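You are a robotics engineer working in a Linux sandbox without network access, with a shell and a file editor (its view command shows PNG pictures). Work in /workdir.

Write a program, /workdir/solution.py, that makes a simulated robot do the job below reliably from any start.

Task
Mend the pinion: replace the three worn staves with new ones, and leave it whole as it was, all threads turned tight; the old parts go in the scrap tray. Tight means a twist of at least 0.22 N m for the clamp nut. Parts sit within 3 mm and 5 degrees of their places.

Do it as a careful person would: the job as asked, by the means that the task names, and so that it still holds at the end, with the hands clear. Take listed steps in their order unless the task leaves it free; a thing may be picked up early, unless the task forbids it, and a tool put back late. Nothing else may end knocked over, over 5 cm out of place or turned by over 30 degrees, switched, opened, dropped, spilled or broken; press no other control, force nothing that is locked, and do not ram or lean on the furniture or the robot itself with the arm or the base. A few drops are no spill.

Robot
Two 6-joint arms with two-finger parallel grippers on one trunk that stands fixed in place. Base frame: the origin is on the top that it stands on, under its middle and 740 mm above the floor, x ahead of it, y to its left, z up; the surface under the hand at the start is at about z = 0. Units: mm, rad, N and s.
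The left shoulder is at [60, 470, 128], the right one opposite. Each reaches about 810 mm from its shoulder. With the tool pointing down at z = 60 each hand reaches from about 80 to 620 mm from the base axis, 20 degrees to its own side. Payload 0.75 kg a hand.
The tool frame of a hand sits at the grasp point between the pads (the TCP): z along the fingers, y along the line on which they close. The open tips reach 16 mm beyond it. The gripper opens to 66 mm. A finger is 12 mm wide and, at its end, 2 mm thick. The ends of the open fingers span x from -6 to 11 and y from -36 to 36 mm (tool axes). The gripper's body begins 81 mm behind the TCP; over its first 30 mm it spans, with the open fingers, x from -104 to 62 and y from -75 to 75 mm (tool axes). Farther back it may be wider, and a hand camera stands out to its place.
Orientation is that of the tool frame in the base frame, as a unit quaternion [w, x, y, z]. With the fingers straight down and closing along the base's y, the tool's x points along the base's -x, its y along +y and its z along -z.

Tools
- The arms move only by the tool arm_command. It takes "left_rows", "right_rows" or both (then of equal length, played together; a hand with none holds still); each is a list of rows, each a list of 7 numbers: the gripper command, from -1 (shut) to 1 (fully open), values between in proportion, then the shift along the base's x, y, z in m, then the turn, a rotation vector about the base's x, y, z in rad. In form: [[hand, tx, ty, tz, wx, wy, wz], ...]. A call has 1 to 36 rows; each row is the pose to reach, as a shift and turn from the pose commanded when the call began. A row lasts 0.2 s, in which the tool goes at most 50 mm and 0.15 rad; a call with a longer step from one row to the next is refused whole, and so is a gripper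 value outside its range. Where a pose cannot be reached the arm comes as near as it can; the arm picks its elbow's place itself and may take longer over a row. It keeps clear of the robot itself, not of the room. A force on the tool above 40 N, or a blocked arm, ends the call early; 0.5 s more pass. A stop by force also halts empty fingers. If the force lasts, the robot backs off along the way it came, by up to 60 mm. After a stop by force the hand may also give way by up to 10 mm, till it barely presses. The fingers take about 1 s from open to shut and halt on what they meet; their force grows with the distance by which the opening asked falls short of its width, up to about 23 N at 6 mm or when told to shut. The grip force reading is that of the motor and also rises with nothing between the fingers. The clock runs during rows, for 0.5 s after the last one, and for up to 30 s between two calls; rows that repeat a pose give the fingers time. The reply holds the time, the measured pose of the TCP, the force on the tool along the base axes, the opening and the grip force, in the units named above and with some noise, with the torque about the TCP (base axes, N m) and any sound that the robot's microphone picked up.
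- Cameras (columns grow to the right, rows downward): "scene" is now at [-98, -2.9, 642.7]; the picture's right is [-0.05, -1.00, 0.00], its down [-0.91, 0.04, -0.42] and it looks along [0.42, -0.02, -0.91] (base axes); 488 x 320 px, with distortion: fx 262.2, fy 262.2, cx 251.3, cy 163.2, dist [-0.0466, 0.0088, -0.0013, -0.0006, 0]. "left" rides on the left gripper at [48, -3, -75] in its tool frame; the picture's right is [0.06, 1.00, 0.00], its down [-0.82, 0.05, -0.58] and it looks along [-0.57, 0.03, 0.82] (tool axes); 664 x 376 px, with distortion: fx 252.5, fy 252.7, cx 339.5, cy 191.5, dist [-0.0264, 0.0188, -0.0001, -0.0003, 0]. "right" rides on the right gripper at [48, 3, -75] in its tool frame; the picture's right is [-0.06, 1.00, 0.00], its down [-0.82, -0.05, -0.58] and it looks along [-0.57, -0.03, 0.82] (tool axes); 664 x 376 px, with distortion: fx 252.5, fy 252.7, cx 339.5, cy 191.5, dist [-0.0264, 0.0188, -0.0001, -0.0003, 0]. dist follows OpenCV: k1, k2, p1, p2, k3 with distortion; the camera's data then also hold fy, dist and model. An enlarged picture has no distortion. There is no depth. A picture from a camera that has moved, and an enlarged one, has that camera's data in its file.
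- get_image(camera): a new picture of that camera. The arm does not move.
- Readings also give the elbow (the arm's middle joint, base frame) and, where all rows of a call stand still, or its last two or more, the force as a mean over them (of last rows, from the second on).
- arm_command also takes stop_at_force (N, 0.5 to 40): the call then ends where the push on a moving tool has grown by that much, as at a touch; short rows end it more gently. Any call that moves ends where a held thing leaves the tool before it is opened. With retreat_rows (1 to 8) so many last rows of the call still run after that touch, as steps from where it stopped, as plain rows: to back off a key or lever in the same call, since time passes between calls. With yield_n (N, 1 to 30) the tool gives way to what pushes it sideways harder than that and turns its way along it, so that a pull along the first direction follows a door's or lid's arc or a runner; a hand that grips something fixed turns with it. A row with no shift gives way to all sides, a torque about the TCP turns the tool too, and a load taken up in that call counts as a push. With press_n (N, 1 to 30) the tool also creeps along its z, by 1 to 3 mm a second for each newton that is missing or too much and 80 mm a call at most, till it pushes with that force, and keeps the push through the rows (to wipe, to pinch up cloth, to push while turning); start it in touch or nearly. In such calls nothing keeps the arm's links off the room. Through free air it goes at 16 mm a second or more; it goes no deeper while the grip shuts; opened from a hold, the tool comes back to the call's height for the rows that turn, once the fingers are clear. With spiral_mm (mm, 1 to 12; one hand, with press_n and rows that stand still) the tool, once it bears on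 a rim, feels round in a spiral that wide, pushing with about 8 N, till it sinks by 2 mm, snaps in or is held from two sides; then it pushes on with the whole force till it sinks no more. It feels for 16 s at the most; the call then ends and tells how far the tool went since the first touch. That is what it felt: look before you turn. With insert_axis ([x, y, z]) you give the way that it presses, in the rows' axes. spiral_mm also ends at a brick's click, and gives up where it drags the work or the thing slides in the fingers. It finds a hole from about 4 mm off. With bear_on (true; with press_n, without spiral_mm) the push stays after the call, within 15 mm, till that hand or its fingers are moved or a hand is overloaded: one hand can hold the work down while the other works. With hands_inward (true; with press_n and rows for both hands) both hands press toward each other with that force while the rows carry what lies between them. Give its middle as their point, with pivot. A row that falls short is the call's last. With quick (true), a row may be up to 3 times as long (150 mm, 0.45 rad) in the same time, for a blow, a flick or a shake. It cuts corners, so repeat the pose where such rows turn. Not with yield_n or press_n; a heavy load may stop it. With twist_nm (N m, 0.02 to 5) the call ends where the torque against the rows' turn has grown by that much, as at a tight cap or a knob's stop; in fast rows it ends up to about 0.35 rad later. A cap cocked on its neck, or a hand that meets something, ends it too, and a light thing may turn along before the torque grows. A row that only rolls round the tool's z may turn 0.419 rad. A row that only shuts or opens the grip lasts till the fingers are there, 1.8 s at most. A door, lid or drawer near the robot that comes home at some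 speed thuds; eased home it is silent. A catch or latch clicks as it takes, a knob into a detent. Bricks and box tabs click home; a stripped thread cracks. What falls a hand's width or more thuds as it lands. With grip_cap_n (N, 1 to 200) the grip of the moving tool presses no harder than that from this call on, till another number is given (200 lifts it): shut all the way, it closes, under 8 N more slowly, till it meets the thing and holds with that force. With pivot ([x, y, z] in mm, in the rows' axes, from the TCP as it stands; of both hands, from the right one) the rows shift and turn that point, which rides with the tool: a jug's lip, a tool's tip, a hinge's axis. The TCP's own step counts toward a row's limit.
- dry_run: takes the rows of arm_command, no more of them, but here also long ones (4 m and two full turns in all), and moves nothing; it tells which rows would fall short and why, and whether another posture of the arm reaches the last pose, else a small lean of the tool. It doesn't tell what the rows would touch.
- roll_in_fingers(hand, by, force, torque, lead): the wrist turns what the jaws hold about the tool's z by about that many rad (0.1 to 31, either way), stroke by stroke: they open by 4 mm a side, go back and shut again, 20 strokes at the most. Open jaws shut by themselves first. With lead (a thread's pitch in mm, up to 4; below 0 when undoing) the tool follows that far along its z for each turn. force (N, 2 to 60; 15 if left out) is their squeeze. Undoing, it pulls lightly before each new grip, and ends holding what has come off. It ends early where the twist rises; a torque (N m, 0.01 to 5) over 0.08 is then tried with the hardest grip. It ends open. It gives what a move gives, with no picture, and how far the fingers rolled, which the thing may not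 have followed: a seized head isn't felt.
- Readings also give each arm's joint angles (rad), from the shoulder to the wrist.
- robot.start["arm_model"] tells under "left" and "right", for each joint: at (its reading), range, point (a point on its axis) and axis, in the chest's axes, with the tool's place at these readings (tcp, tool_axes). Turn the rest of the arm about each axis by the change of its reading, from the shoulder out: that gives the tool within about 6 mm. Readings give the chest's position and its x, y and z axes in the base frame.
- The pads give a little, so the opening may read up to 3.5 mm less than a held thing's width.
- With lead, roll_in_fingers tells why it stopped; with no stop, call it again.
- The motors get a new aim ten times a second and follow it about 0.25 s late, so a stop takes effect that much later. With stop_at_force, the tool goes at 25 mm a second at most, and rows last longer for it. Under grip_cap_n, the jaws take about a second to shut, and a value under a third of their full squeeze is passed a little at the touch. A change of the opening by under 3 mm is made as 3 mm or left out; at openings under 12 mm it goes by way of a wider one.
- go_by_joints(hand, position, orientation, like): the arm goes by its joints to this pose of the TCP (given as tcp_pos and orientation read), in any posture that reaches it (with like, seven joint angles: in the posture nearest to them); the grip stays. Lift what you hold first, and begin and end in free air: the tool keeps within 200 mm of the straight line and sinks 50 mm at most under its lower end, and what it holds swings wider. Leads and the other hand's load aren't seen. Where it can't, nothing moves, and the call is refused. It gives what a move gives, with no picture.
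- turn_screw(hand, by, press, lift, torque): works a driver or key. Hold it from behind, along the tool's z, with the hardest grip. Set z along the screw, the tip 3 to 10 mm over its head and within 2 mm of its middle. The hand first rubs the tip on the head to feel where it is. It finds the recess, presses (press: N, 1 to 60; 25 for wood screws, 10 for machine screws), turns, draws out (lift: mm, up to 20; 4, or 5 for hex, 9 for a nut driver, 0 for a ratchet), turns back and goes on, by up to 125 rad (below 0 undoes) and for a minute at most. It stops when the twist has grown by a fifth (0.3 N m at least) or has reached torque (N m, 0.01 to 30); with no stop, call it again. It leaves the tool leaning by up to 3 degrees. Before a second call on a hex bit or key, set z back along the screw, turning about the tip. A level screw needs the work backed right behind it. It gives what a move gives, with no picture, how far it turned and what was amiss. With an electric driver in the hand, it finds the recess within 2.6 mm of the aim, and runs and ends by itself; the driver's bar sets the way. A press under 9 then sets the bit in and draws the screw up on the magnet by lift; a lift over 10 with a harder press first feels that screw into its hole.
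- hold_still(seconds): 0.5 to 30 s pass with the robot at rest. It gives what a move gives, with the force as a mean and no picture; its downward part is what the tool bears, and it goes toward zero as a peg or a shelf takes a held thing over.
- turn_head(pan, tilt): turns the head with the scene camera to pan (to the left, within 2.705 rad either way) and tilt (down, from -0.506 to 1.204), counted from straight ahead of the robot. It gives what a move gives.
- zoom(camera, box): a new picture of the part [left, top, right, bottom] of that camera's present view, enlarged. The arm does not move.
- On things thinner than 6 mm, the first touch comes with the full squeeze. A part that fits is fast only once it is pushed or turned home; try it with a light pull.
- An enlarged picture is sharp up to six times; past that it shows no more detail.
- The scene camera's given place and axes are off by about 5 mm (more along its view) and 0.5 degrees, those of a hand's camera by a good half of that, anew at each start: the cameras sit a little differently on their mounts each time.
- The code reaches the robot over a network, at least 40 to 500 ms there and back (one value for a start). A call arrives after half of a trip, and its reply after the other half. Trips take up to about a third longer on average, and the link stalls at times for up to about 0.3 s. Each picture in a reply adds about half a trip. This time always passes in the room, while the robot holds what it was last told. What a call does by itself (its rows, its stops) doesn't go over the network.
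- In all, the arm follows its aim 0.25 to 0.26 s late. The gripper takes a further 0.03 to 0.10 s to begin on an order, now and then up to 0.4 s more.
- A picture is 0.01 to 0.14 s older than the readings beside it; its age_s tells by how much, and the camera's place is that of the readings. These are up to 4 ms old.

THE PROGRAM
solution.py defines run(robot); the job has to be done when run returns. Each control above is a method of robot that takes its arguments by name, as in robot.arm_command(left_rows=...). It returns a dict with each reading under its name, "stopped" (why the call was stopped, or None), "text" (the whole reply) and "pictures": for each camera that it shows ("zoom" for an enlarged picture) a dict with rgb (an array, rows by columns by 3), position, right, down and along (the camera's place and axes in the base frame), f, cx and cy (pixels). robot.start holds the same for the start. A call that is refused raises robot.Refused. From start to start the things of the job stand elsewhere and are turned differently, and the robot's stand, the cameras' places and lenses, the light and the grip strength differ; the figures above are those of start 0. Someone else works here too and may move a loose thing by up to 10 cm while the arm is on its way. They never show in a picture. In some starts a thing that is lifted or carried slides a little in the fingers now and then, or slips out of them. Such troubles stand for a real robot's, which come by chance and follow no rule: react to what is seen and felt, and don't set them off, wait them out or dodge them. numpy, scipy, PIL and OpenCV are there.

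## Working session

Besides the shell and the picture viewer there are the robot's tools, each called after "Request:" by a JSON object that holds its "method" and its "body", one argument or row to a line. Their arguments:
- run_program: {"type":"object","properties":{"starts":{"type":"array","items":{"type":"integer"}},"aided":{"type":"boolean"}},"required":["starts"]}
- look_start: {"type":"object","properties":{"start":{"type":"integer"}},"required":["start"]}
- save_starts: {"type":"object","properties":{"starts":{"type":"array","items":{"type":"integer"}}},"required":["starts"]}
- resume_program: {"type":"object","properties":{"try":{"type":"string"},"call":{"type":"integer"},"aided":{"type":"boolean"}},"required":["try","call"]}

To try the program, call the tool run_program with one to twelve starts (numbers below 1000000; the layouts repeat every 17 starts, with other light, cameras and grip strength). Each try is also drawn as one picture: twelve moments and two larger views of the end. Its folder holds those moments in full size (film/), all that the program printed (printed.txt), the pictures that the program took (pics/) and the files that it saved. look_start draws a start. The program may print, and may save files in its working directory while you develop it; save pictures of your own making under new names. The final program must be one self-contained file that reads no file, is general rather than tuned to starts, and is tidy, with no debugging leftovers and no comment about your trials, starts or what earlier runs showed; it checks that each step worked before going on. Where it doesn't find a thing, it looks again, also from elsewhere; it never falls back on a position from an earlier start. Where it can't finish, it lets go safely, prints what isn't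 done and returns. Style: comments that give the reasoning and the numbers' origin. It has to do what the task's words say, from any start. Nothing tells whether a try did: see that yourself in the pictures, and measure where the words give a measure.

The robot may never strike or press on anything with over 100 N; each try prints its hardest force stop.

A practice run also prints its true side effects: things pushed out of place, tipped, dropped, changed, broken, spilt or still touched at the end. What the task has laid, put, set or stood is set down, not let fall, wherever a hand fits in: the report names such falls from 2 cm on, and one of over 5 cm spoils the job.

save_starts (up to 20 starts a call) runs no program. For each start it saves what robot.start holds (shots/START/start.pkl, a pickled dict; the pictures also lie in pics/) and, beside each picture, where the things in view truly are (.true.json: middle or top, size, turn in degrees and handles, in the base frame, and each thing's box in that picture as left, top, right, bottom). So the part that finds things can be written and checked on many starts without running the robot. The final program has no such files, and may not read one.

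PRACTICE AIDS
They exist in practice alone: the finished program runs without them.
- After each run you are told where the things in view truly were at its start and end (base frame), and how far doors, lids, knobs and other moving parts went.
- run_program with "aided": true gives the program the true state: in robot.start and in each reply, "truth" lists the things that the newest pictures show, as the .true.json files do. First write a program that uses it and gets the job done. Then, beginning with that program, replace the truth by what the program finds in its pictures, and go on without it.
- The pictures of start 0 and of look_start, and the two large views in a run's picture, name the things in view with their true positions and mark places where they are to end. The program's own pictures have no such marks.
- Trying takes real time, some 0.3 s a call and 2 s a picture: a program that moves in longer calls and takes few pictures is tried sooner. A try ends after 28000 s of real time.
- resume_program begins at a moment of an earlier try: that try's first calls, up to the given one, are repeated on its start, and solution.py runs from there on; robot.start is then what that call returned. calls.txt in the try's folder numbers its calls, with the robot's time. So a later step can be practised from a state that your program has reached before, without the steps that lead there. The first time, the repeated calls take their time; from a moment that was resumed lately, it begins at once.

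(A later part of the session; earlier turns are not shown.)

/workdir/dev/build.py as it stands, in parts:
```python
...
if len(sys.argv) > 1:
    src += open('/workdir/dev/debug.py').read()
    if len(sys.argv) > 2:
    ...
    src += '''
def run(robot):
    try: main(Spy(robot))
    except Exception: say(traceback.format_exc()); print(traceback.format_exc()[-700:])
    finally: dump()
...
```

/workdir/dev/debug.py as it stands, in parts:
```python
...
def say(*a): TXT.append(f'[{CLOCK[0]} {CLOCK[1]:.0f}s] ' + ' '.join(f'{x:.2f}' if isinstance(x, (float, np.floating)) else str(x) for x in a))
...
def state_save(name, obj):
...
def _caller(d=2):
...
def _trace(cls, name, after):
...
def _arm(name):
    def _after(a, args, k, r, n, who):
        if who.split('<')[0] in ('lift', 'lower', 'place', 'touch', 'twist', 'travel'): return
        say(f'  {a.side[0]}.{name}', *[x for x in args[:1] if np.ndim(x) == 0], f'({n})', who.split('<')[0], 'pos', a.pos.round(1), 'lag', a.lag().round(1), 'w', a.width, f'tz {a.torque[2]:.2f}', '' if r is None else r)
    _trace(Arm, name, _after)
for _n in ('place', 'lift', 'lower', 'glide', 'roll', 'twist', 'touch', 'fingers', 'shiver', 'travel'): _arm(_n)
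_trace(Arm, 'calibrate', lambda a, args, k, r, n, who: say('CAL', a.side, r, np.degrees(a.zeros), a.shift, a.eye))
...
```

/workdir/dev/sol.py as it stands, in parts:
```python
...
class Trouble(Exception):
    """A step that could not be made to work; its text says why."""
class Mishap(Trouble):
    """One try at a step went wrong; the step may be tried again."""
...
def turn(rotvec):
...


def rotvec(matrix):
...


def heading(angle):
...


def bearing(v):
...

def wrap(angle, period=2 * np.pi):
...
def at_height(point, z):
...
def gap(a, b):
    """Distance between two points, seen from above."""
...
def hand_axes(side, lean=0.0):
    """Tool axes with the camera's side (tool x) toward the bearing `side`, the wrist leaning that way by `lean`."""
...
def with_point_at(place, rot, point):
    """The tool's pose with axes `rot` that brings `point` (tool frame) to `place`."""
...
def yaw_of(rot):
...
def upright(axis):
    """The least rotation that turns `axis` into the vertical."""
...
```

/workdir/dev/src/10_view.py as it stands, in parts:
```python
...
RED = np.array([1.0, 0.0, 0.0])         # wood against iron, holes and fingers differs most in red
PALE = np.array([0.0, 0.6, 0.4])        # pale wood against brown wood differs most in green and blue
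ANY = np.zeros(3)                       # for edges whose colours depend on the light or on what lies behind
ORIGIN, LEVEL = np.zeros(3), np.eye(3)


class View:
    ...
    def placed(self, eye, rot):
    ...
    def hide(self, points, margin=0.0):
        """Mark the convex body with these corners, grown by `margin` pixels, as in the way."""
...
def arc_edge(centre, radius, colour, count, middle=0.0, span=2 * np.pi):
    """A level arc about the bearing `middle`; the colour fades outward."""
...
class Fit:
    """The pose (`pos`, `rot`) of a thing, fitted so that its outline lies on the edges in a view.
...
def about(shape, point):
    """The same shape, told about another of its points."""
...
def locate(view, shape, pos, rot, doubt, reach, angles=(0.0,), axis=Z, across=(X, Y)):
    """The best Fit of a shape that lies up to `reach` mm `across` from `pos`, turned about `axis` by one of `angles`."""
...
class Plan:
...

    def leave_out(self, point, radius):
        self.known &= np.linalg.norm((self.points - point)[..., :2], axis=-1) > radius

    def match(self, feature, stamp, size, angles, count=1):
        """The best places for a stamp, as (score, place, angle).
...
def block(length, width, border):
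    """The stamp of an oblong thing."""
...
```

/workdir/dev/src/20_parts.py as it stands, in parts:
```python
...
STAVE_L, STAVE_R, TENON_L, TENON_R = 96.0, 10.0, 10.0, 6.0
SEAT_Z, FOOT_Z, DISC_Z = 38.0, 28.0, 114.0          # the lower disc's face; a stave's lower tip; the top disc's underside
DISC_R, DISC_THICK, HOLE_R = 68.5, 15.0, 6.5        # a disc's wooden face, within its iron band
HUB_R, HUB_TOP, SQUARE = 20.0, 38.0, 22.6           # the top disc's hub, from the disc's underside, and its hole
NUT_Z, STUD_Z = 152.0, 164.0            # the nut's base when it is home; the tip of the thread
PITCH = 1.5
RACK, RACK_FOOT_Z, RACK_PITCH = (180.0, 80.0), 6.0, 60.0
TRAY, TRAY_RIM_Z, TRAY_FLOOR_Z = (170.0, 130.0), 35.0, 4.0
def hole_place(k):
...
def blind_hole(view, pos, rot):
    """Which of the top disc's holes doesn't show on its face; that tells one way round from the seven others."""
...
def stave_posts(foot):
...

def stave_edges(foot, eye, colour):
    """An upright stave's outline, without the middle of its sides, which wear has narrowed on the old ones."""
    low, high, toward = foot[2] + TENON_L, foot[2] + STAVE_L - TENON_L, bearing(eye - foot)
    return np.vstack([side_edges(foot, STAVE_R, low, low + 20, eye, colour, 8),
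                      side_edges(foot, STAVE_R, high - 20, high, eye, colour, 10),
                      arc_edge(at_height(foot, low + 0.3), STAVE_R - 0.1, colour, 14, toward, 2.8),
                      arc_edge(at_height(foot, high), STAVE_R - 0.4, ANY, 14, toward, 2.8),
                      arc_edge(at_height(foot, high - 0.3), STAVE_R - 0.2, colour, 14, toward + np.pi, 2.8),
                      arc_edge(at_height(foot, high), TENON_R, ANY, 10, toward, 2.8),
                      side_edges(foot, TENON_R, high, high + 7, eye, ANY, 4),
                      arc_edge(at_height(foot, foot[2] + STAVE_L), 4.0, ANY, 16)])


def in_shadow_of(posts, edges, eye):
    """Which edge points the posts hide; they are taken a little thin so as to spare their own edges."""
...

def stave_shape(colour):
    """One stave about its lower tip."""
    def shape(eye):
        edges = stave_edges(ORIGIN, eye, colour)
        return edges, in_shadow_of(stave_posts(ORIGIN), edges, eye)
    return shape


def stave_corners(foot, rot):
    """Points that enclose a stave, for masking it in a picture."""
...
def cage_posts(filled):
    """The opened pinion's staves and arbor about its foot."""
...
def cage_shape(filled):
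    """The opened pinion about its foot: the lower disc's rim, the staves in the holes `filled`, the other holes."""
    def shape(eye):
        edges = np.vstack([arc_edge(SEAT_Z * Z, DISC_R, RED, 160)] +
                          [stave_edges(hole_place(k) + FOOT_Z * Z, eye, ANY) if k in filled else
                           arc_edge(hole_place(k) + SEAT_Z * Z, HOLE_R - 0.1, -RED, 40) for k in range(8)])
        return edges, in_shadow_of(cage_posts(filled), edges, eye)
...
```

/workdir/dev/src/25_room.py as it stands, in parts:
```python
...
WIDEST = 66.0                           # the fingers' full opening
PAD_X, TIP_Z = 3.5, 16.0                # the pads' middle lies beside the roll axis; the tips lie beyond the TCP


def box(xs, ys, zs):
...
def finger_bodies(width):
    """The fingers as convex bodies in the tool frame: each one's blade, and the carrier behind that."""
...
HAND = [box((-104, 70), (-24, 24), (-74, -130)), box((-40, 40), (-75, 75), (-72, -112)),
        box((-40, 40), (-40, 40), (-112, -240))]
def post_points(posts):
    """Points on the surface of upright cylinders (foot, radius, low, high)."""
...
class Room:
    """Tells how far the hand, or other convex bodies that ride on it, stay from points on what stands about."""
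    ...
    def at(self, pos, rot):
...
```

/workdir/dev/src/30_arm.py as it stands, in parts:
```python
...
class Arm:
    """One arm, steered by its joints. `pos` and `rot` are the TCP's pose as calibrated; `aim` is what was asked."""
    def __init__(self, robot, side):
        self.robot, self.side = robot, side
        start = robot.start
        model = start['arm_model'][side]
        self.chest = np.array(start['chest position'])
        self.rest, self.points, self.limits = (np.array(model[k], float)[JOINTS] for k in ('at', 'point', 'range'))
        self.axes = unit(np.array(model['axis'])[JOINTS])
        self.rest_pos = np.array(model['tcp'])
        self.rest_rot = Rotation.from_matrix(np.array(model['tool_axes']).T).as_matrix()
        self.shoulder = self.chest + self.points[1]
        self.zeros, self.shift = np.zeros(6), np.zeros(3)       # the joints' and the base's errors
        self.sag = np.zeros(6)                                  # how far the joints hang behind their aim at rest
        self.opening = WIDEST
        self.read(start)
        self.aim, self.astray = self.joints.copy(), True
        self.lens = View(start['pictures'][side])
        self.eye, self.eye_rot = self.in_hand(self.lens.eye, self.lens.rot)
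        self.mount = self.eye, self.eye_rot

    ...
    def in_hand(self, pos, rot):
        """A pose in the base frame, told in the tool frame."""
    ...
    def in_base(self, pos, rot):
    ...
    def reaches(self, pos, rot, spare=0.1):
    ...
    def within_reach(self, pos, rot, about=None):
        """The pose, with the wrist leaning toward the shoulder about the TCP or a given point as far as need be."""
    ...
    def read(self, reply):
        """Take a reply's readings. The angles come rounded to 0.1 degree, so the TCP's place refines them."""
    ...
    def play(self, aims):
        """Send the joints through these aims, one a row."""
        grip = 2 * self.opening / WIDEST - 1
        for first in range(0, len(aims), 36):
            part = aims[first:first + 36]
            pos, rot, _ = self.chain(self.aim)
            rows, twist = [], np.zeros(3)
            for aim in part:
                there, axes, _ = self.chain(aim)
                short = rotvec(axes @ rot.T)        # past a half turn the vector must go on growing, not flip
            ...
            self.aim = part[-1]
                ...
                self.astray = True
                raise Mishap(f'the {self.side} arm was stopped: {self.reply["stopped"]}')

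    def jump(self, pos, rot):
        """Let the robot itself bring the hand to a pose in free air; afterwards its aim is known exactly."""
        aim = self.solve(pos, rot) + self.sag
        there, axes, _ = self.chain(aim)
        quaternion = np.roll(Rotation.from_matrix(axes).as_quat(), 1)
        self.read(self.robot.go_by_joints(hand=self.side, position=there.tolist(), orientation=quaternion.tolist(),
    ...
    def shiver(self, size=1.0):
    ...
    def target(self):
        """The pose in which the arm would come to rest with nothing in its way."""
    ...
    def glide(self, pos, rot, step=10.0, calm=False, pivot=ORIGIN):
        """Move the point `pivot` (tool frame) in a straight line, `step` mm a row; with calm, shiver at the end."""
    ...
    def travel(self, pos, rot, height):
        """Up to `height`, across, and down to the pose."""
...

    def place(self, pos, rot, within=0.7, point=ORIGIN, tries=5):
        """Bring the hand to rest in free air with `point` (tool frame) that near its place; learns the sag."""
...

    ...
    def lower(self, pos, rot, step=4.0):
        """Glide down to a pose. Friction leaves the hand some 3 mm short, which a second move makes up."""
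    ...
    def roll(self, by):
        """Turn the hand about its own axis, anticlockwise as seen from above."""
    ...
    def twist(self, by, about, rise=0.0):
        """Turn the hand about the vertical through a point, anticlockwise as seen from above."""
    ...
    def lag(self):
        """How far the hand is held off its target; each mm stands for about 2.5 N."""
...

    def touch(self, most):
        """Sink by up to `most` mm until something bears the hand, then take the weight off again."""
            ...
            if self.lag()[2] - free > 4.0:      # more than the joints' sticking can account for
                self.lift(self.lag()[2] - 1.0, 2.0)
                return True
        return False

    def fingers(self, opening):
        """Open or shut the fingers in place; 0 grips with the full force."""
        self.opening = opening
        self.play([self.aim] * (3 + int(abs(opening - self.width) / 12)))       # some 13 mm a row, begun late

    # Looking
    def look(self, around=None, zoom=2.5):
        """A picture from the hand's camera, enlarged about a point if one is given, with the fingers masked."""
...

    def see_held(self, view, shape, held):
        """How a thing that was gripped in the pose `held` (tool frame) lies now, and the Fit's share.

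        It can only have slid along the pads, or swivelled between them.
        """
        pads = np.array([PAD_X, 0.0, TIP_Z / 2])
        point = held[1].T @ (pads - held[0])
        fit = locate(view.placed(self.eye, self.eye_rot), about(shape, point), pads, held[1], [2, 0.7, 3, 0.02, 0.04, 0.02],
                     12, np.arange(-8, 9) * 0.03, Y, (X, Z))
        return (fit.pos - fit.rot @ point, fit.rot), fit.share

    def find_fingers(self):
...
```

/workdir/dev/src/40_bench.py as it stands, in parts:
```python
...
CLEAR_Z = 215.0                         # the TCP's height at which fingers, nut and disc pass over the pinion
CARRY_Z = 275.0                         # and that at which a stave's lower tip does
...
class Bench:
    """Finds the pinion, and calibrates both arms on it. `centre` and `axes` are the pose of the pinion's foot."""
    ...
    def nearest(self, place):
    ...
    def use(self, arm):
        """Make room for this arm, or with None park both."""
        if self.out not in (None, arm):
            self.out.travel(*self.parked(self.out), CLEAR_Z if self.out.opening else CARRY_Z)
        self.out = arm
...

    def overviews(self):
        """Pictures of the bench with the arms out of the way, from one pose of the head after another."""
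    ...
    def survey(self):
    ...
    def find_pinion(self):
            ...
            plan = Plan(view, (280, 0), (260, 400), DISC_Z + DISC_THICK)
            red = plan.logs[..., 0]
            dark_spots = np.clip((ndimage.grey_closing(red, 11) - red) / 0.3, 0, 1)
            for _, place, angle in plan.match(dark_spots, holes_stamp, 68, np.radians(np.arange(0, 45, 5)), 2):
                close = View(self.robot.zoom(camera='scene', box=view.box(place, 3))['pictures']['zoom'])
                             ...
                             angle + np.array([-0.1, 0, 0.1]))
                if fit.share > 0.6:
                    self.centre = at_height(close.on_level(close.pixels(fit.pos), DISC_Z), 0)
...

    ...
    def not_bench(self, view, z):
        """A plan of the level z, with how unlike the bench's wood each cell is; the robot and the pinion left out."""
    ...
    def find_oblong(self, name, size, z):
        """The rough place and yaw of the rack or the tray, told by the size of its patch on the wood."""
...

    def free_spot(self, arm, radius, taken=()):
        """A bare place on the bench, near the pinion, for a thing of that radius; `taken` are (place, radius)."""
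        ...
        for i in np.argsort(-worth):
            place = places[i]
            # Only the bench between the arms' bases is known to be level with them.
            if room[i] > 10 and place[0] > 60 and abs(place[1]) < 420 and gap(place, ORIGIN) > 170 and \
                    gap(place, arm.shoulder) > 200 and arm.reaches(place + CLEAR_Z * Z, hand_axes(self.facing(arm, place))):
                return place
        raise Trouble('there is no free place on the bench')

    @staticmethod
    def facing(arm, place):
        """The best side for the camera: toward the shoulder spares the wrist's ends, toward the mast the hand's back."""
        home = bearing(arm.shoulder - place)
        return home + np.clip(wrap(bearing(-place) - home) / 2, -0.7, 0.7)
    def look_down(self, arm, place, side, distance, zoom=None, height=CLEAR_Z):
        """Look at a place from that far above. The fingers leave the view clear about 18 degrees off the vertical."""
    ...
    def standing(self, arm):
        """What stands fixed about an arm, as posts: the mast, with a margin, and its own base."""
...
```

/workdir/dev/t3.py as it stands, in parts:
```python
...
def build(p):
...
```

View /workdir/pics/m.png

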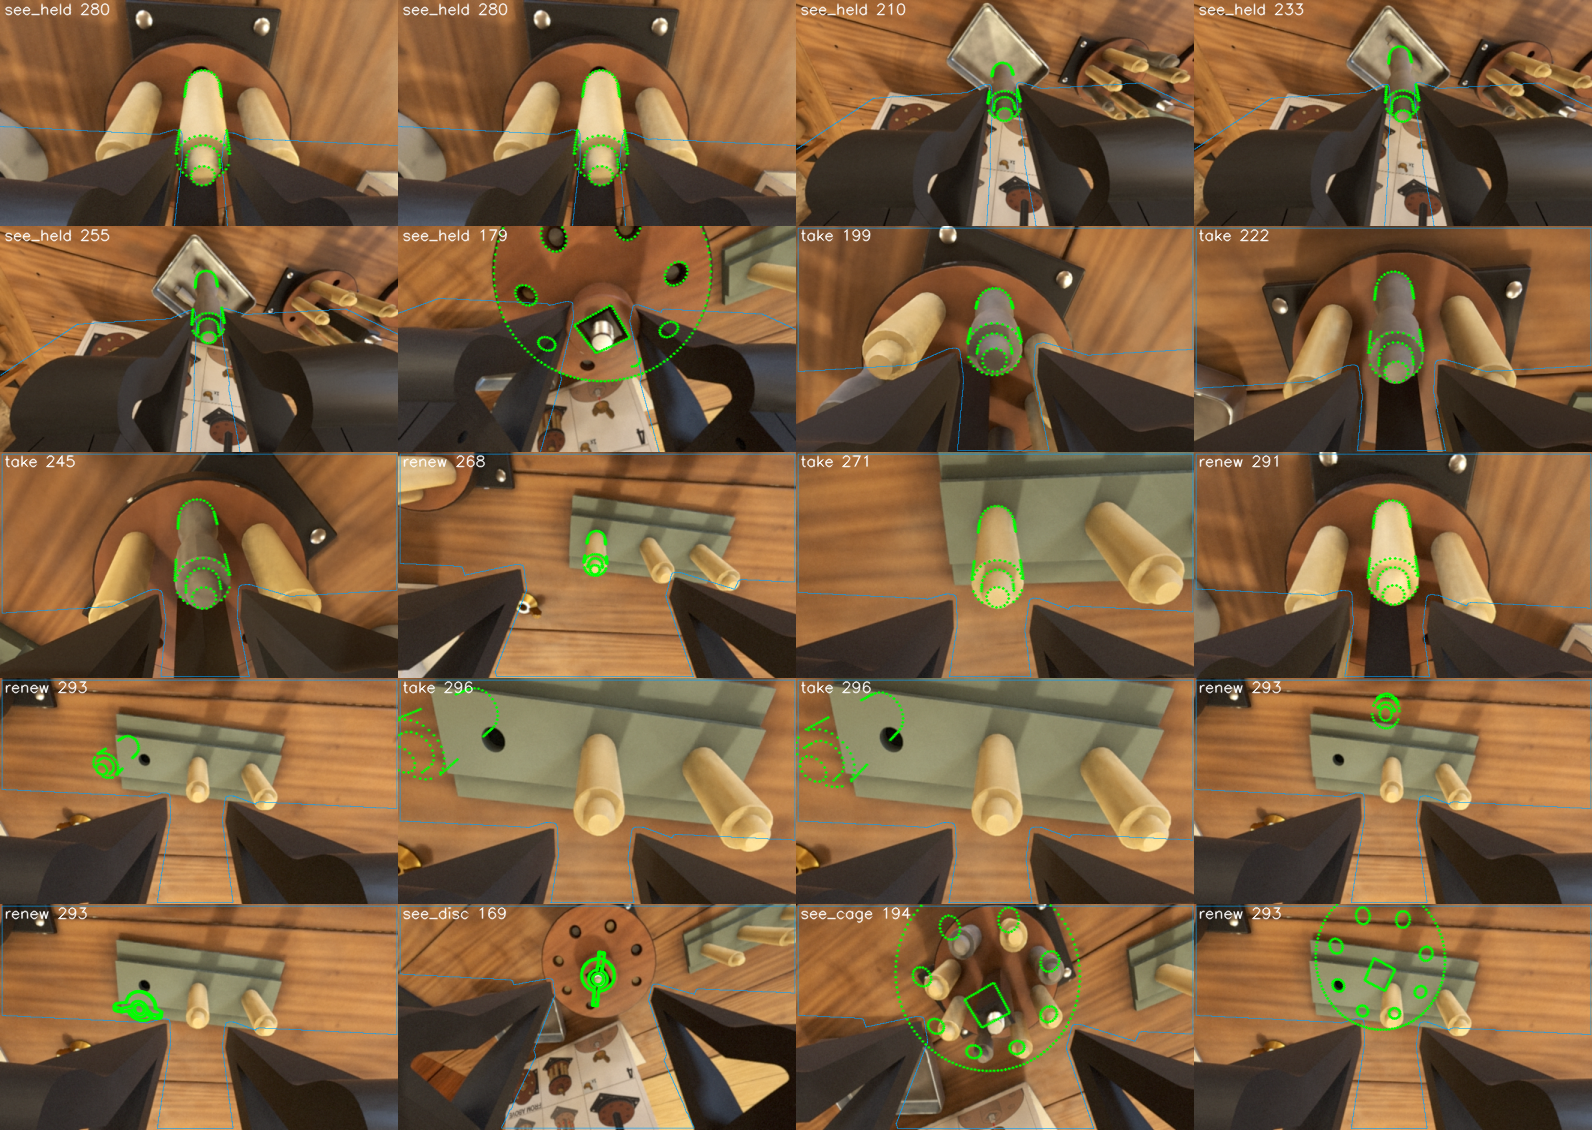

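```bash
cd /workdir; python3 - <<'E'
p='dev/src/30_arm.py'; s=open(p).read()
s=s.replace('''        self.opening = WIDEST
        self.read(start)''','''        self.opening = WIDEST
        self.held = self.grip = None                            # the pose in the hand of what it holds, and its width
        self.read(start)''')
s=s.replace('''                raise Mishap(f'the {self.side} arm was stopped: {self.reply["stopped"]}')
''','''                raise Mishap(f'the {self.side} arm was stopped: {self.reply["stopped"]}')
            if self.held and not self.holds():
                raise Mishap(f'the {self.side} hand lost its hold')

    def holds(self):
        return self.held is not None and self.width > self.grip - 4
''')
s=s.replace('''        self.opening = opening
        self.play([self.aim] * (3 + int(abs(opening - self.width) / 12)))       # some 13 mm a row, begun late
''','''        self.opening, self.held = opening, None
        self.play([self.aim] * (3 + int(abs(opening - self.width) / 12)))       # some 13 mm a row, begun late

    def seize(self, pos, rot, width):
        """Shut the fingers on a thing of that width which has this pose."""
        self.fingers(0)
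        if abs(self.width - width) > 3:
            raise Mishap(f'the fingers shut to {self.width:.0f} mm, not to {width:.0f}')
        pos, rot = self.in_hand(pos, rot)
        self.held, self.grip = (pos * [1, 0, 1], rot), width        # the pads have centred it

    def holding_at(self, place, rot):
        """The tool's pose, close to the axes `rot`, in which the held thing stands upright at `place`."""
        return with_point_at(place, upright(rot @ self.held[1][:, 2]) @ rot, self.held[0])
''')
s=s.replace('''    def see_held(self, view, shape, held):
        """How a thing that was gripped in the pose `held` (tool frame) lies now, and the Fit's share.

        It can only have slid along the pads, or swivelled between them.
        """
        pads = np.array([PAD_X, 0.0, TIP_Z / 2])
        point = held[1].T @ (pads - held[0])
        fit = locate(view.placed(self.eye, self.eye_rot), about(shape, point), pads, held[1], [2, 0.7, 3, 0.02, 0.04, 0.02],
                     12, np.arange(-8, 9) * 0.03, Y, (X, Z))
        return (fit.pos - fit.rot @ point, fit.rot), fit.share
''','''    def see_held(self, view, shape):
        """Find how the held thing lies now. It can only have slid along the pads, or swivelled between them."""
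        pos, rot = self.held
        point = rot.T @ (PADS - pos)
        fit = locate(view.placed(self.eye, self.eye_rot), about(shape, point), PADS, rot, [2, 1, 3, 0.02, 0.04, 0.02],
                     12, np.arange(-8, 9) * 0.03, Y, (X, Z))
        if fit.share < SEEN:
            raise Mishap('the part does not show in the hand')
        self.held = fit.pos - fit.rot @ point, fit.rot
''')
s=s.replace('''    def place(self, pos, rot, within=0.7, point=ORIGIN, tries=5):''','''    def place(self, pos, rot, within=1.0, point=ORIGIN, tries=4):''')
s=s.replace('''    def touch(self, most):''','''    def ease(self):
        """Take off the push against whatever bears the hand."""
        self.lift(self.lag()[2] - 1.0, 2.0)

    def touch(self, most):''').replace("self.lift(self.lag()[2] - 1.0, 2.0)\n                return True","self.ease()\n                return True")
open(p,'w').write(s)
p='dev/src/25_room.py'; s=open(p).read()
s=s.replace('''the tips lie beyond the TCP
''','''the tips lie beyond the TCP
PADS = np.array([PAD_X, 0.0, TIP_Z / 2])            # the middle of the part of the pads that does the holding
''')
open(p,'w').write(s)
p='dev/src/10_view.py'; s=open(p).read()
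s=s.replace('''PALE = np.array([0.0, 0.6, 0.4])        # pale wood against brown wood differs most in green and blue
''','')
s=s.replace('''ORIGIN, LEVEL = np.zeros(3), np.eye(3)
''','''ORIGIN, LEVEL = np.zeros(3), np.eye(3)
SEEN = 0.5                              # the share of an outline that must show: 0.7 or more does, by chance under 0.4
''')
open(p,'w').write(s)
p='dev/src/20_parts.py'; s=open(p).read()
s=s.replace("def stave_edges(foot, eye, colour):","def stave_edges(foot, eye):").replace("eye, colour, 8)","eye, ANY, 8)").replace("eye, colour, 10)","eye, ANY, 10)").replace(", colour, 14,",", ANY, 14,")
s=s.replace('''def stave_shape(colour):
    """One stave about its lower tip."""
    def shape(eye):
        edges = stave_edges(ORIGIN, eye, colour)
        return edges, in_shadow_of(stave_posts(ORIGIN), edges, eye)
    return shape
''','''def stave_shape(eye):
    """One stave about its lower tip."""
    edges = stave_edges(ORIGIN, eye)
    return edges, in_shadow_of(stave_posts(ORIGIN), edges, eye)
''').replace("FOOT_Z * Z, eye, ANY)","FOOT_Z * Z, eye)")
open(p,'w').write(s)
p='dev/src/40_bench.py'; s=open(p).read()
s=s.replace("CLEAR_Z if self.out.opening else CARRY_Z)","CARRY_Z if self.out.held else CLEAR_Z)")
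s=s.replace("fit.share > 0.6","fit.share > SEEN")
s=s.replace('''    def free_spot(''','''    def likely_places(self, last, stamp, size, z, holes=False):
        """Where a loose thing may be: where it was last, then what looks like it in the scene camera."""
        yield last
        for view in self.overviews():
            plan, feature = self.not_bench(view, z)
            found = plan.match(plan.dark_spots() if holes else feature, stamp, size, np.radians(np.arange(0, 180, 7.5)), 6)
            for score, place, _ in sorted(found, key=lambda match: gap(match[1], last) / 1000 - match[0])[:3]:
                if score > 0.2:
                    yield at_height(place, 0)

    def free_spot(''')
s=s.replace('''            red = plan.logs[..., 0]
            dark_spots = np.clip((ndimage.grey_closing(red, 11) - red) / 0.3, 0, 1)
            for _, place, angle in plan.match(dark_spots,''','''            for _, place, angle in plan.match(plan.dark_spots(),''')
open(p,'w').write(s)
p='dev/src/10_view.py'; s=open(p).read()
s=s.replace('''    def leave_out(''','''    def dark_spots(self):
        """Up to 1 for what is under 22 mm across and darker than all around it."""
        red = self.logs[..., 0]
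        return np.clip((ndimage.grey_closing(red, int(22 / self.step)) - red) / 0.3, 0, 1)

    def leave_out(''')
open(p,'w').write(s)
E
cat > dev/src/50_clamp.py <<'E'


# ---------------------------------------------------------------------------------------------------------------
# The nut and the top disc

NUT_HELD = np.array([0.7, 0.0, 23.5])   # the nut's base in the tool frame when the pads hold its wings' tips
HUB_HELD = np.array([PAD_X, 0.0, 36.0])             # the disc's underside when they hold its hub
NUT_WIDTH, HUB_WIDTH = 53.0, 41.2       # the opening as read with each
NUT_LOOSE_Z = 162.0                     # where the nut's base rests on the stud before the thread takes
# The tips' grip slips at about 0.3 N m. For more the fingers stand as a fork, 30 mm apart, and push on the wings'
# faces, which they meet 53 degrees from crosswise.
FORK, FORK_PLAY = 30.0, 0.93
TIGHT = 0.38                            # N m beyond the wrist's friction; well over the 0.22 asked, as readings are rough


def next_from(begin, angle, way):
    """The first bearing from `begin` on, going that way round, which equals `angle` but for half turns."""
    return begin + way * ((way * (angle - begin)) % np.pi)


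class Clamp:
    """Takes the nut and the top disc off and puts them back, with the arm that is nearer."""

    def __init__(self, bench):
        self.bench = bench
        self.arm = bench.nearest(bench.centre)
        self.side = bench.facing(self.arm, bench.centre)        # strokes of the wrist lie evenly about this bearing
        self.nut = bench.centre + NUT_Z * Z         # where each was last seen or put
        self.disc = bench.centre + DISC_Z * Z
        self.wings = self.disc_home = None
        self.disc_spot = bench.free_spot(self.arm, DISC_R)

    def see_nut(self, place):
        view = self.bench.look_down(self.arm, place + 12 * Z, self.bench.facing(self.arm, place), 130, 2.0)
        fit = locate(view, nut_shape, place, LEVEL, [3, 3, 3, 0.01, 0.01, 0.1], 22, np.radians(np.arange(0, 180, 10)))
        if fit.share > SEEN:
            self.nut, self.wings = fit.pos, yaw_of(fit.rot)
            return fit

    def see_disc(self, place):
        view = self.bench.look_down(self.arm, place + DISC_THICK * Z, self.bench.facing(self.arm, place), 190)
        fit = locate(view, bare_disc_shape, place, LEVEL, [3, 3, 4, 0.03, 0.03, 0.1], 25, np.radians(np.arange(0, 90, 5)))
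        if fit.share > SEEN:
            fit.rot = fit.rot @ turn(blind_hole(view, fit.pos, fit.rot) // 2 * np.pi / 2 * Z)
            self.disc = fit.pos
            return fit

    def find_nut(self):
        for place in self.bench.likely_places(self.nut, block(34, 34, 25), 50, 10):
            if self.bench.in_reach(self.arm, place) and (fit := self.see_nut(place)):
                return fit
        raise Trouble('the nut was not found')

    def find_disc(self):
        for place in self.bench.likely_places(self.disc, holes_stamp, 68, DISC_THICK, holes=True):
            if self.bench.in_reach(self.arm, place) and (fit := self.see_disc(place)):
                return fit
        raise Trouble('the top disc was not found')

    def come_down(self, place, side, point):
        """Bring the open hand down over a thing, so that its `place` comes to lie at `point` in the tool frame."""
        pos, rot = with_point_at(place, hand_axes(side), point)
        self.arm.opening = WIDEST
        self.arm.travel(pos + 30 * Z, rot, pos[2] + 30)
        self.arm.place(pos + 30 * Z, rot)
        self.arm.lower(pos, rot)

    def set_down(self, spot):
        """Carry what the hand holds to the spot, feel for the bench and let go. Gives the thing's place."""
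        arm = self.arm
        pos, rot = arm.holding_at(spot + 30 * Z, hand_axes(self.bench.facing(arm, spot)))
        arm.travel(pos, rot, CLEAR_Z)
        arm.place(pos, rot, tries=1)
        arm.lower(pos - 18 * Z, rot)
        if not arm.touch(30):
            raise Mishap('the bench was not felt')
        place = at_height(arm.in_base(*arm.held)[0], 0)
        arm.fingers(WIDEST)
        arm.lift(40)
        return place

    # The thread

    def turned(self, angle):
        self.wings += angle
        self.nut = self.nut + angle / (2 * np.pi) * PITCH * Z

    def stand_fork(self, way):
        """Stand the fingers across the wings, to turn them that way round; gives the hand's bearing."""
        side = next_from(self.side - way * 2.0, self.wings + way * 0.4, way)        # 0.4 takes up some of the play
        self.come_down(self.nut, side, np.array([PAD_X, 0, NUT_HELD[2] + 1.5]))
        self.arm.fingers(FORK)
        return side

    def stroke(self, way):
        """Grip the wings' tips and turn, 1 to undo or -1 to do up, to the end of the wrist's stroke."""
        arm = self.arm
        side = next_from(self.side - way * (np.pi / 2 + 0.1), self.wings + np.pi / 2, way)
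        pos, rot = with_point_at(self.nut, hand_axes(side), NUT_HELD)
        arm.roll(side - self.side - wrap(yaw_of(arm.target()[1]) - self.side))
        if np.linalg.norm(arm.pos - pos) > 2.2:
            arm.place(pos, rot, 1.5)
        arm.seize(self.nut, turn(self.wings * Z), NUT_WIDTH)
        arm.roll(self.side + way * np.pi / 2 - side)
        self.turned(self.side + way * np.pi / 2 - side)

    def comes_along(self):
        """Pull on the held nut with some 15 N: on its thread it stays where it is."""
        arm, before = self.arm, self.arm.pos[2]
        arm.lift(8 + arm.lag()[2], 2.5)
        if arm.pos[2] - before > 3:
            return True
        arm.lift(self.nut[2] + NUT_HELD[2] - arm.target()[0][2], 3)
        return False

    def nut_off(self):
        arm = self.arm
        spot = self.bench.free_spot(arm, 35, [(self.disc_spot, 100)])
        if not arm.held:
            if self.find_nut().pos[2] < DISC_Z:
                return
            # Its first turn may be stiff, so the fork makes it.
            self.stand_fork(1)
            arm.twist(FORK_PLAY, self.nut)
            self.turned(0.4)
            while True:
                arm.fingers(WIDEST)
                self.stroke(1)
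                if self.nut[2] > NUT_LOOSE_Z - 4 and self.comes_along():
                    break
                if self.nut[2] > STUD_Z + 1:
                    raise Mishap('the nut does not come off')
            arm.lift(25)
        self.nut = self.set_down(spot)

    def nut_on(self):
        """Start the nut on the stud, and run it down to within a turn and a half of its seat."""
        arm = self.arm
        if not arm.held:
            fit = self.find_nut()
            if fit.pos[2] > DISC_Z and fit.pos[2] < NUT_LOOSE_Z - 2:
                return
            side = next_from(self.bench.facing(arm, fit.pos) - np.pi / 2, self.wings + np.pi / 2, 1)
            self.come_down(fit.pos, side, NUT_HELD)
            arm.seize(fit.pos, fit.rot, NUT_WIDTH)
        stud, rot = self.disc_home[0] - DISC_Z * Z, hand_axes(self.side + np.pi / 2)
        hover = stud + (STUD_Z + 14) * Z
        arm.travel(*arm.holding_at(hover, rot), CLEAR_Z)
        arm.place(*arm.target(), tries=1)
        arm.see_held(arm.look(hover + 15 * Z, 2.0), nut_shape)
        arm.place(*arm.holding_at(hover, rot), 0.6, arm.held[0], 6)
        self.nut, self.wings = stud + NUT_LOOSE_Z * Z, self.side
        arm.glide(*arm.holding_at(self.nut - 5 * Z, rot), 2)
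        arm.shiver(0.6)                 # the stud's tip centres the nut when it is jiggled
        arm.twist(-np.pi, self.nut)
        self.turned(-np.pi)
        if self.comes_along():
            raise Mishap('the thread did not take')
        while self.nut[2] > stud[2] + NUT_Z + 2.5:
            arm.fingers(WIDEST)
            self.stroke(-1)
        arm.fingers(WIDEST)
        arm.lift(30)

    def tighten(self):
        arm = self.arm
        if not self.see_nut(self.nut):
            raise Mishap('the nut does not show on the stud')
        for _ in range(8):
            side, torques = self.stand_fork(-1), []
            while side > self.side - 1.85 or len(torques) < 6:
                arm.twist(-0.12, self.nut)      # on its seat the twist grows by 0.2 N m in such a step
                side -= 0.12
                torques.append(arm.torque[2])
                # The first three steps only take up the play, so they tell the wrist's own friction.
                if len(torques) > 3 and torques[-1] - np.mean(torques[:3]) > TIGHT:
                    arm.twist(0.3, self.nut)
                    arm.fingers(WIDEST)
                    arm.lift(30)
                    if not self.see_nut(self.nut) or self.nut[2] - self.disc_home[0][2] > HUB_TOP + 2:
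                        raise Trouble('the nut is tight before it is home')
                    return
            self.turned(min(side + FORK_PLAY - self.wings, 0) % -np.pi)
            self.wings = side + FORK_PLAY
            arm.fingers(WIDEST)
        raise Trouble('the nut does not get tight')

    # The disc

    def disc_off(self):
        arm = self.arm
        if not arm.held:
            fit = self.find_disc()
            if fit.pos[2] < SEAT_Z:
                return
            self.disc_home = self.disc_home or (fit.pos, turn(yaw_of(fit.rot) * Z))
            self.come_down(fit.pos, self.side, HUB_HELD)
            arm.seize(fit.pos, fit.rot, HUB_WIDTH)
            arm.lift(20, 2.5)
            arm.lift(CLEAR_Z + 5 - arm.pos[2], 5)
        self.disc = self.set_down(self.disc_spot)

    def disc_on(self):
        arm, (home, axes) = self.arm, self.disc_home
        if not arm.held:
            fit = self.find_disc()
            # The turn that the disc needs is shared out between the hand's bearings here and over the pinion.
            here, there = self.bench.facing(arm, fit.pos), self.side + wrap(yaw_of(fit.rot) - yaw_of(axes))
            self.come_down(fit.pos, here + wrap(there - here) / 2, HUB_HELD)
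            arm.seize(fit.pos, fit.rot, HUB_WIDTH)

        def over(height):
            return with_point_at(home + height * Z, axes @ arm.held[1].T, arm.held[0])
        hover = STUD_Z + 14 - DISC_Z
        arm.travel(*over(hover), CLEAR_Z)
        arm.place(*arm.target(), tries=1)
        arm.see_held(arm.look(), bare_disc_shape)
        arm.place(*over(hover), 0.6, arm.held[0], 6)
        # First the arbor's taper and then the tenons' chamfers lead it, each over some 2.5 mm sideways.
        for height in (45, 30, 15, 5, -5):
            arm.glide(*over(height), 2.5)
            if arm.lag()[2] > 7 - min(height, 0):
                arm.shiver(0.8)
            if arm.lag()[2] > 8 - min(height, 0):
                raise Mishap('the top disc does not go down')
        arm.ease()
        arm.fingers(WIDEST)
        arm.lift(40)
        fit = self.see_disc(home)
        if not fit or np.linalg.norm(fit.pos - home) > 2.5 or np.linalg.norm(rotvec(fit.rot @ axes.T)) > 0.05:
            raise Mishap('the top disc does not sit as it did')
E
cat > dev/src/60_staves.py <<'E'


# ---------------------------------------------------------------------------------------------------------------
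# The staves

STAVE_HOLD = 79.0                       # the pads' height above its lower tip; any lower and they meet its neighbours
STAVE_WIDTH, STAVE_OPENING = 18.4, 26.0             # the opening as read with a stave, and that to get round one
HOVER = 25.0                            # a stave is lined up this far above its seat
STANDING = [3, 3, 2, 0.01, 0.01, 0.001]             # the doubt about a stave that stands in a hole


def stave_grip(foot, side, lean):
    return with_point_at(foot + STAVE_HOLD * Z, hand_axes(side, lean), PADS)


class Staves:
    """Carries the worn staves from the opened pinion to the tray, and new ones from the rack to the pinion."""

    def __init__(self, bench):
        self.bench = bench
        self.filled = set(range(8))
        self.tray = self.rack = None
        self.scrapped, self.slots = 0, [-1, 0, 1]

    def foot(self, k, cage=None):
        pos, rot = (cage.pos, cage.rot) if cage else (self.bench.centre, self.bench.axes)
        return pos + rot @ (hole_place(k) + FOOT_Z * Z)

    def see_cage(self, view):
        fit = Fit(view, cage_shape(self.filled), self.bench.centre, self.bench.axes, [3, 3, 3, 0.01, 0.01, 0.02], 4)
        if fit.share < SEEN:
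            raise Mishap('the opened pinion does not look as it should')
        return fit

    def find_worn(self):
        """The three greyest staves, by red over blue on their tops, which no shadow changes."""
        centre = self.bench.centre
        arm = self.bench.nearest(centre)
        for side in self.bench.facing(arm, centre) + np.array([0, 1.0, -1.0]):
            view = self.bench.look_down(arm, centre + DISC_Z * Z, side, 190, 1.5)
            cage, warmth = self.see_cage(view), []
            for k in range(8):
                colours = view.colours(arc_edge(self.foot(k, cage) + (STAVE_L - TENON_L) * Z, 8, ANY, 24)[:, 0])
                warmth.append(np.median(np.log(colours[:, 0] / colours[:, 2])) if len(colours) > 8 else np.nan)
            if np.isfinite(warmth).all() and np.argmax(np.diff(np.sort(warmth))) == 2:
                return sorted(int(k) for k in np.argsort(warmth)[:3])
        raise Trouble('three worn staves could not be told from the others')

    def choose_grip(self, arm, foot, posts, choices):
        """Of (side, lean, cost) the best for gripping a stave there: with room for the hand, in reach and cheap."""
        room = Room(HAND + finger_bodies(STAVE_OPENING), post_points(posts + self.bench.standing(arm)))
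        rated = [(min(room.at(*stave_grip(foot, side, lean)), 2.5) - cost, side, lean) for side, lean, cost in choices]
        for _, side, lean in sorted(rated, reverse=True):
            pos, rot = stave_grip(foot, side, lean)
            if room.at(pos, rot) > -2 and arm.reaches(pos, rot) and arm.reaches(pos + (HOVER + 10) * Z, rot):
                return side, lean
        raise Mishap(f'the {arm.side} hand finds no room at a stave')

    def grip_in_cage(self, arm, k):
        """The fingers close along the ring, give or take 35 degrees, with the camera outside it."""
        centre, axes = self.bench.centre, self.bench.axes
        posts = [(centre + axes @ foot, r, max(low, 80), high) for foot, r, low, high in cage_posts(self.filled - {k})]
        radial = bearing(self.foot(k) - centre)
        return self.choose_grip(arm, self.foot(k), posts, [
            (radial + skew, lean, abs(skew) + 2.5 * abs(lean))
            for skew in np.arange(-6, 7) * 0.1 for lean in np.arange(-6, 4) * 0.1])

    def take(self, arm, foot, side, lean):
        """Grip the stave that stands at about `foot`, and draw it out."""
        arm.opening = STAVE_OPENING
        self.bench.use(arm).travel(*stave_grip(foot + 35 * Z, side, lean), CLEAR_Z)
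        arm.place(*arm.target(), tries=1)
        fit = locate(arm.look(foot + 70 * Z, 2), stave_shape, foot, LEVEL, STANDING, 8)
        if fit.share < SEEN:
            raise Mishap('the stave was not seen')
        foot = fit.pos + (fit.rot[:, 2] - Z) * STAVE_HOLD
        arm.place(*stave_grip(foot + 35 * Z, side, lean), point=PADS)
        arm.lower(*stave_grip(foot, side, lean))
        arm.seize(fit.pos, fit.rot, STAVE_WIDTH)
        arm.lift(HOVER, 3)

    @staticmethod
    def see_held(arm, view):
        """Find how the stave lies in the hand, and mask it in the view."""
        arm.see_held(view, stave_shape)
        view.hide(stave_corners(*arm.in_base(*arm.held)), 3)

    # Out

    @staticmethod
    def laying(arm, middle, side):
        """The poses that lay the held stave down along `side`: with its tip on the floor the hand sinks in an arc
        about that, and the stave swivels between the pads until its middle is 15 mm from lying."""
        foot, axes = arm.held
        length, lean = np.linalg.norm(foot - PADS), np.arctan2(-axes[0, 2], -axes[2, 2])
        tip = middle - heading(side) * 46 + 3 * Z
        return [with_point_at(tip + length * (np.cos(tilt) * Z + np.sin(tilt) * heading(side)), hand_axes(side, hand), PADS)
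                for tilt, hand in np.linspace((0.4, lean + 0.4), (1.22, 0.15), 5)]

    def scrap(self, k):
        bench = self.bench
        self.tray = self.tray or bench.find_oblong('tray', TRAY, 28)
        (place, yaw), arm = self.tray, bench.nearest(self.tray[0])
        if not arm.held:
            self.take(arm, self.foot(k), *self.grip_in_cage(arm, k))
            self.filled.discard(k)
        view = bench.look_down(arm, place + 20 * Z, bench.facing(arm, place), 300, height=CARRY_Z)
        self.see_held(arm, view)
        fit = locate(view, tray_shape, place, turn(yaw * Z), [4, 4, 3, 0.01, 0.01, 0.1], 30, np.radians([-10, -5, 0, 5, 10]))
        if fit.share < 0.75:            # two of its four sides can be met by chance
            self.tray = None
            raise Mishap('the tray is not where it was')
        self.tray = place, yaw = fit.pos, yaw_of(fit.rot)
        room = Room(HAND, post_points(bench.standing(arm) + [(bench.centre, 85.0, 0.0, 170.0)]))
        # The wrist leans toward the robot rather than toward whatever stands behind the tray.
        for quarter in sorted(range(4), key=lambda i: np.cos(yaw + i * np.pi / 2) + 0.6 * (i % 2)):
            side, lane = yaw + quarter * np.pi / 2, (-1, 1, 0)[self.scrapped % 3] * (45 if quarter % 2 else 27)
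            poses = self.laying(arm, place + heading(side + np.pi / 2) * lane + TRAY_FLOOR_Z * Z, side)
            if all(arm.reaches(*pose) and room.at(*pose) > 10 for pose in poses):
                break
        else:
            raise Trouble('the hand finds no room over the tray')
        pos, rot = poses[0]
        arm.travel(pos + 45 * Z, rot, 200)
        arm.place(pos + 45 * Z, rot, tries=1)
        for pose in poses:
            arm.glide(*pose, 5)
        arm.fingers(32)
        arm.lift(50)
        self.scrapped += 1

    # In

    def take_new(self, arm, lean):
        bench, (place, yaw) = self.bench, self.rack
        feet = [place + heading(yaw) * RACK_PITCH * slot + RACK_FOOT_Z * Z for slot in self.slots]
        view = bench.look_down(arm, feet[0] + 50 * Z, bench.facing(arm, place), 220, 1.5)
        fit = locate(view, stave_shape, feet[0], LEVEL, STANDING, 25)
        if fit.share < SEEN:
            self.rack = None
            raise Mishap('the rack is not where it was')
        posts = [post for foot in feet[1:] for post in stave_posts(foot + fit.pos - feet[0])]
        side, _ = self.choose_grip(arm, fit.pos, posts + [(bench.centre, 80.0, 0.0, 165.0)], [
            (bench.facing(arm, fit.pos) + skew, lean, 0.5 * abs(skew)) for skew in np.arange(-12, 13) * 0.25])
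        self.take(arm, fit.pos, side, lean)
        self.slots.pop(0)

    def renew(self, k):
        bench = self.bench
        self.rack = self.rack or bench.find_oblong('rack', RACK, 10)
        arm = bench.nearest(self.rack[0])
        side, lean = self.grip_in_cage(arm, k)
        if not arm.held:
            self.take_new(arm, lean)
        rot = hand_axes(side, lean)
        arm.travel(*arm.holding_at(self.foot(k) + (HOVER + 8) * Z, rot), CARRY_Z)       # 8 in case it has slid
        arm.place(*arm.target(), tries=1)
        view = arm.look(self.foot(k) + 60 * Z, 1.7)
        self.see_held(arm, view)
        foot = self.foot(k, self.see_cage(view))
        arm.place(*arm.holding_at(foot + HOVER * Z, rot), 0.6, arm.held[0], 6)
        arm.glide(*arm.holding_at(foot - 5 * Z, rot), 2.5)
        if arm.in_base(*arm.held)[0][2] - foot[2] > 4:
            arm.shiver(0.7)
        if arm.in_base(*arm.held)[0][2] - foot[2] > 4:
            raise Mishap('the new stave does not go into its hole')
        arm.ease()
        arm.fingers(STAVE_OPENING)
        arm.lift(35, 5)
        self.filled.add(k)
        fit = locate(arm.look(foot + 70 * Z, 2), stave_shape, foot, LEVEL, [3, 3, 4, 0.05, 0.05, 0.001], 6)
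        if fit.share < SEEN or np.linalg.norm(fit.pos - foot) > 4.5:
            raise Trouble('a new stave does not stand in its hole')
E
cat > dev/src/70_job.py <<'E'


# ---------------------------------------------------------------------------------------------------------------
# The job

def come_clear(arm):
    """After a mishap: keep what is still held, else open the fingers, and rise out of the work."""
    if not arm.holds():
        arm.fingers(min(max(arm.width + 8, STAVE_OPENING), WIDEST))
    pos, rot = arm.target()
    arm.glide(*arm.within_reach(pos + 30 * Z, rot), 5)


def attempt(bench, step, *details):
    """Do a step. Each begins from what it finds, so that it can be begun again after a mishap."""
    for left in reversed(range(4)):
        try:
            return step(*details)
        except (Mishap, bench.robot.Refused):
            if not left:
                raise
            if bench.out:
                come_clear(bench.out)


def mend(bench):
    """Does the job, and before each step yields what is undone if that step fails."""
    yield 'nothing is done'
    bench.survey()
    clamp, staves = Clamp(bench), Staves(bench)
    yield 'the nut is not off'
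    attempt(bench, clamp.nut_off)
    yield 'the top disc is not off'
    attempt(bench, clamp.disc_off)
    yield 'the worn staves are not all in the tray'
    worn = attempt(bench, staves.find_worn)
    for k in worn:
        attempt(bench, staves.scrap, k)
    yield 'the new staves are not all in'
    for k in worn:
        attempt(bench, staves.renew, k)
    yield 'the top disc is not back'
    attempt(bench, clamp.disc_on)
    yield 'the nut is not back on'
    attempt(bench, clamp.nut_on)
    yield 'the nut is not tight'
    attempt(bench, clamp.tighten)


def run(robot):
    bench, undone = Bench(robot), None
    try:
        for undone in mend(bench):
            pass
        bench.use(None)
        print('The pinion is mended.')
    except (Trouble, robot.Refused) as trouble:
        print(f'Not finished: {undone}, nor what comes after it ({trouble}).')
E
python3 - <<'E'
p='/workdir/dev/src/40_bench.py'; s=open(p).read()
s=s.replace('''            place = places[i]
            # Only the bench between the arms' bases is known to be level with them.
            if room[i] > 10 and place[0] > 60 and abs(place[1]) < 420 and gap(place, ORIGIN) > 170 and \\
                    gap(place, arm.shoulder) > 200 and arm.reaches(place + CLEAR_Z * Z, hand_axes(self.facing(arm, place))):
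                return place
        raise Trouble('there is no free place on the bench')
''','''            place = places[i]
            # Only the bench between the arms' bases is known to be level with them.
            if room[i] > 10 and place[0] > 60 and abs(place[1]) < 420 and gap(place, ORIGIN) > 170 and \\
                    gap(place, arm.shoulder) > 200 and self.in_reach(arm, place + 150 * Z):
                return place
        raise Trouble('there is no free place on the bench')

    def in_reach(self, arm, place):
        """Whether the arm can take a thing there from straight above."""
        return arm.reaches(place + 60 * Z, hand_axes(self.facing(arm, place)), 0.05)
''')
open(p,'w').write(s)
p='/workdir/dev/build.py'; s=open(p).read()
s=s.replace("""def run(robot):
    try:""","""_run = run
def run(robot):
    try:""")
open(p,'w').write(s)
p='/workdir/dev/debug.py'; s=open(p).read()
s+='''
_mishap = Trouble.__init__
def _tinit(self, *a): Exception.__init__(self, *a); say('!!', type(self).__name__, *a, _caller())
Trouble.__init__ = _tinit
_attempt = attempt
def attempt(bench, step, *d):
    say('==', step.__name__, *d, f'real {_time.time() - _T0:.0f}')
    OBJ[type(step.__self__).__name__] = step.__self__
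    if CHECK and not (bench.out and bench.out.held): state_save(step.__name__ + ''.join(map(str, d)), (bench, OBJ.get('Clamp'), OBJ.get('Staves')))
    return _attempt(bench, step, *d)
_T0 = _time.time(); OBJ = {}; CHECK = True
_trace(Arm, 'see_held', lambda a, args, k, r, n, who: say('HELD', a.held[0], np.degrees(rotvec(upright(-a.held[1][:, 2])))))
_trace(Arm, 'seize', lambda a, args, k, r, n, who: say('SEIZED', a.held[0], np.degrees(rotvec(upright(-a.held[1][:, 2])))))
'''
s=s.replace("        if who.split('<')[0] in ('lift', 'lower', 'place', 'touch', 'twist', 'travel'): return","        if who.split('<')[0] in ('lift', 'lower', 'place', 'touch', 'twist', 'travel', 'ease'): return")
s=s.replace("'shiver', 'travel')","'shiver', 'travel', 'ease')")
open(p,'w').write(s)
E
cat > dev/y1.py <<'E'
def main(robot):
    _run(robot)
E
cat > dev/y3.py <<'E'
_lift = Arm.lift
def lift(a, by, step=10.0):
    if a.held and a.grip < 20 and by == HOVER:
        a.see_held(a.look(a.pos - 30 * Z, 2), stave_shape); _lift(a, by, step); a.see_held(a.look(a.pos - 30 * Z, 2), stave_shape)
    else: _lift(a, by, step)
Arm.lift = lift
def main(robot):
    _run(robot)
E
python3 dev/build.py dev/y3.py
```

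```text
(no output)
```

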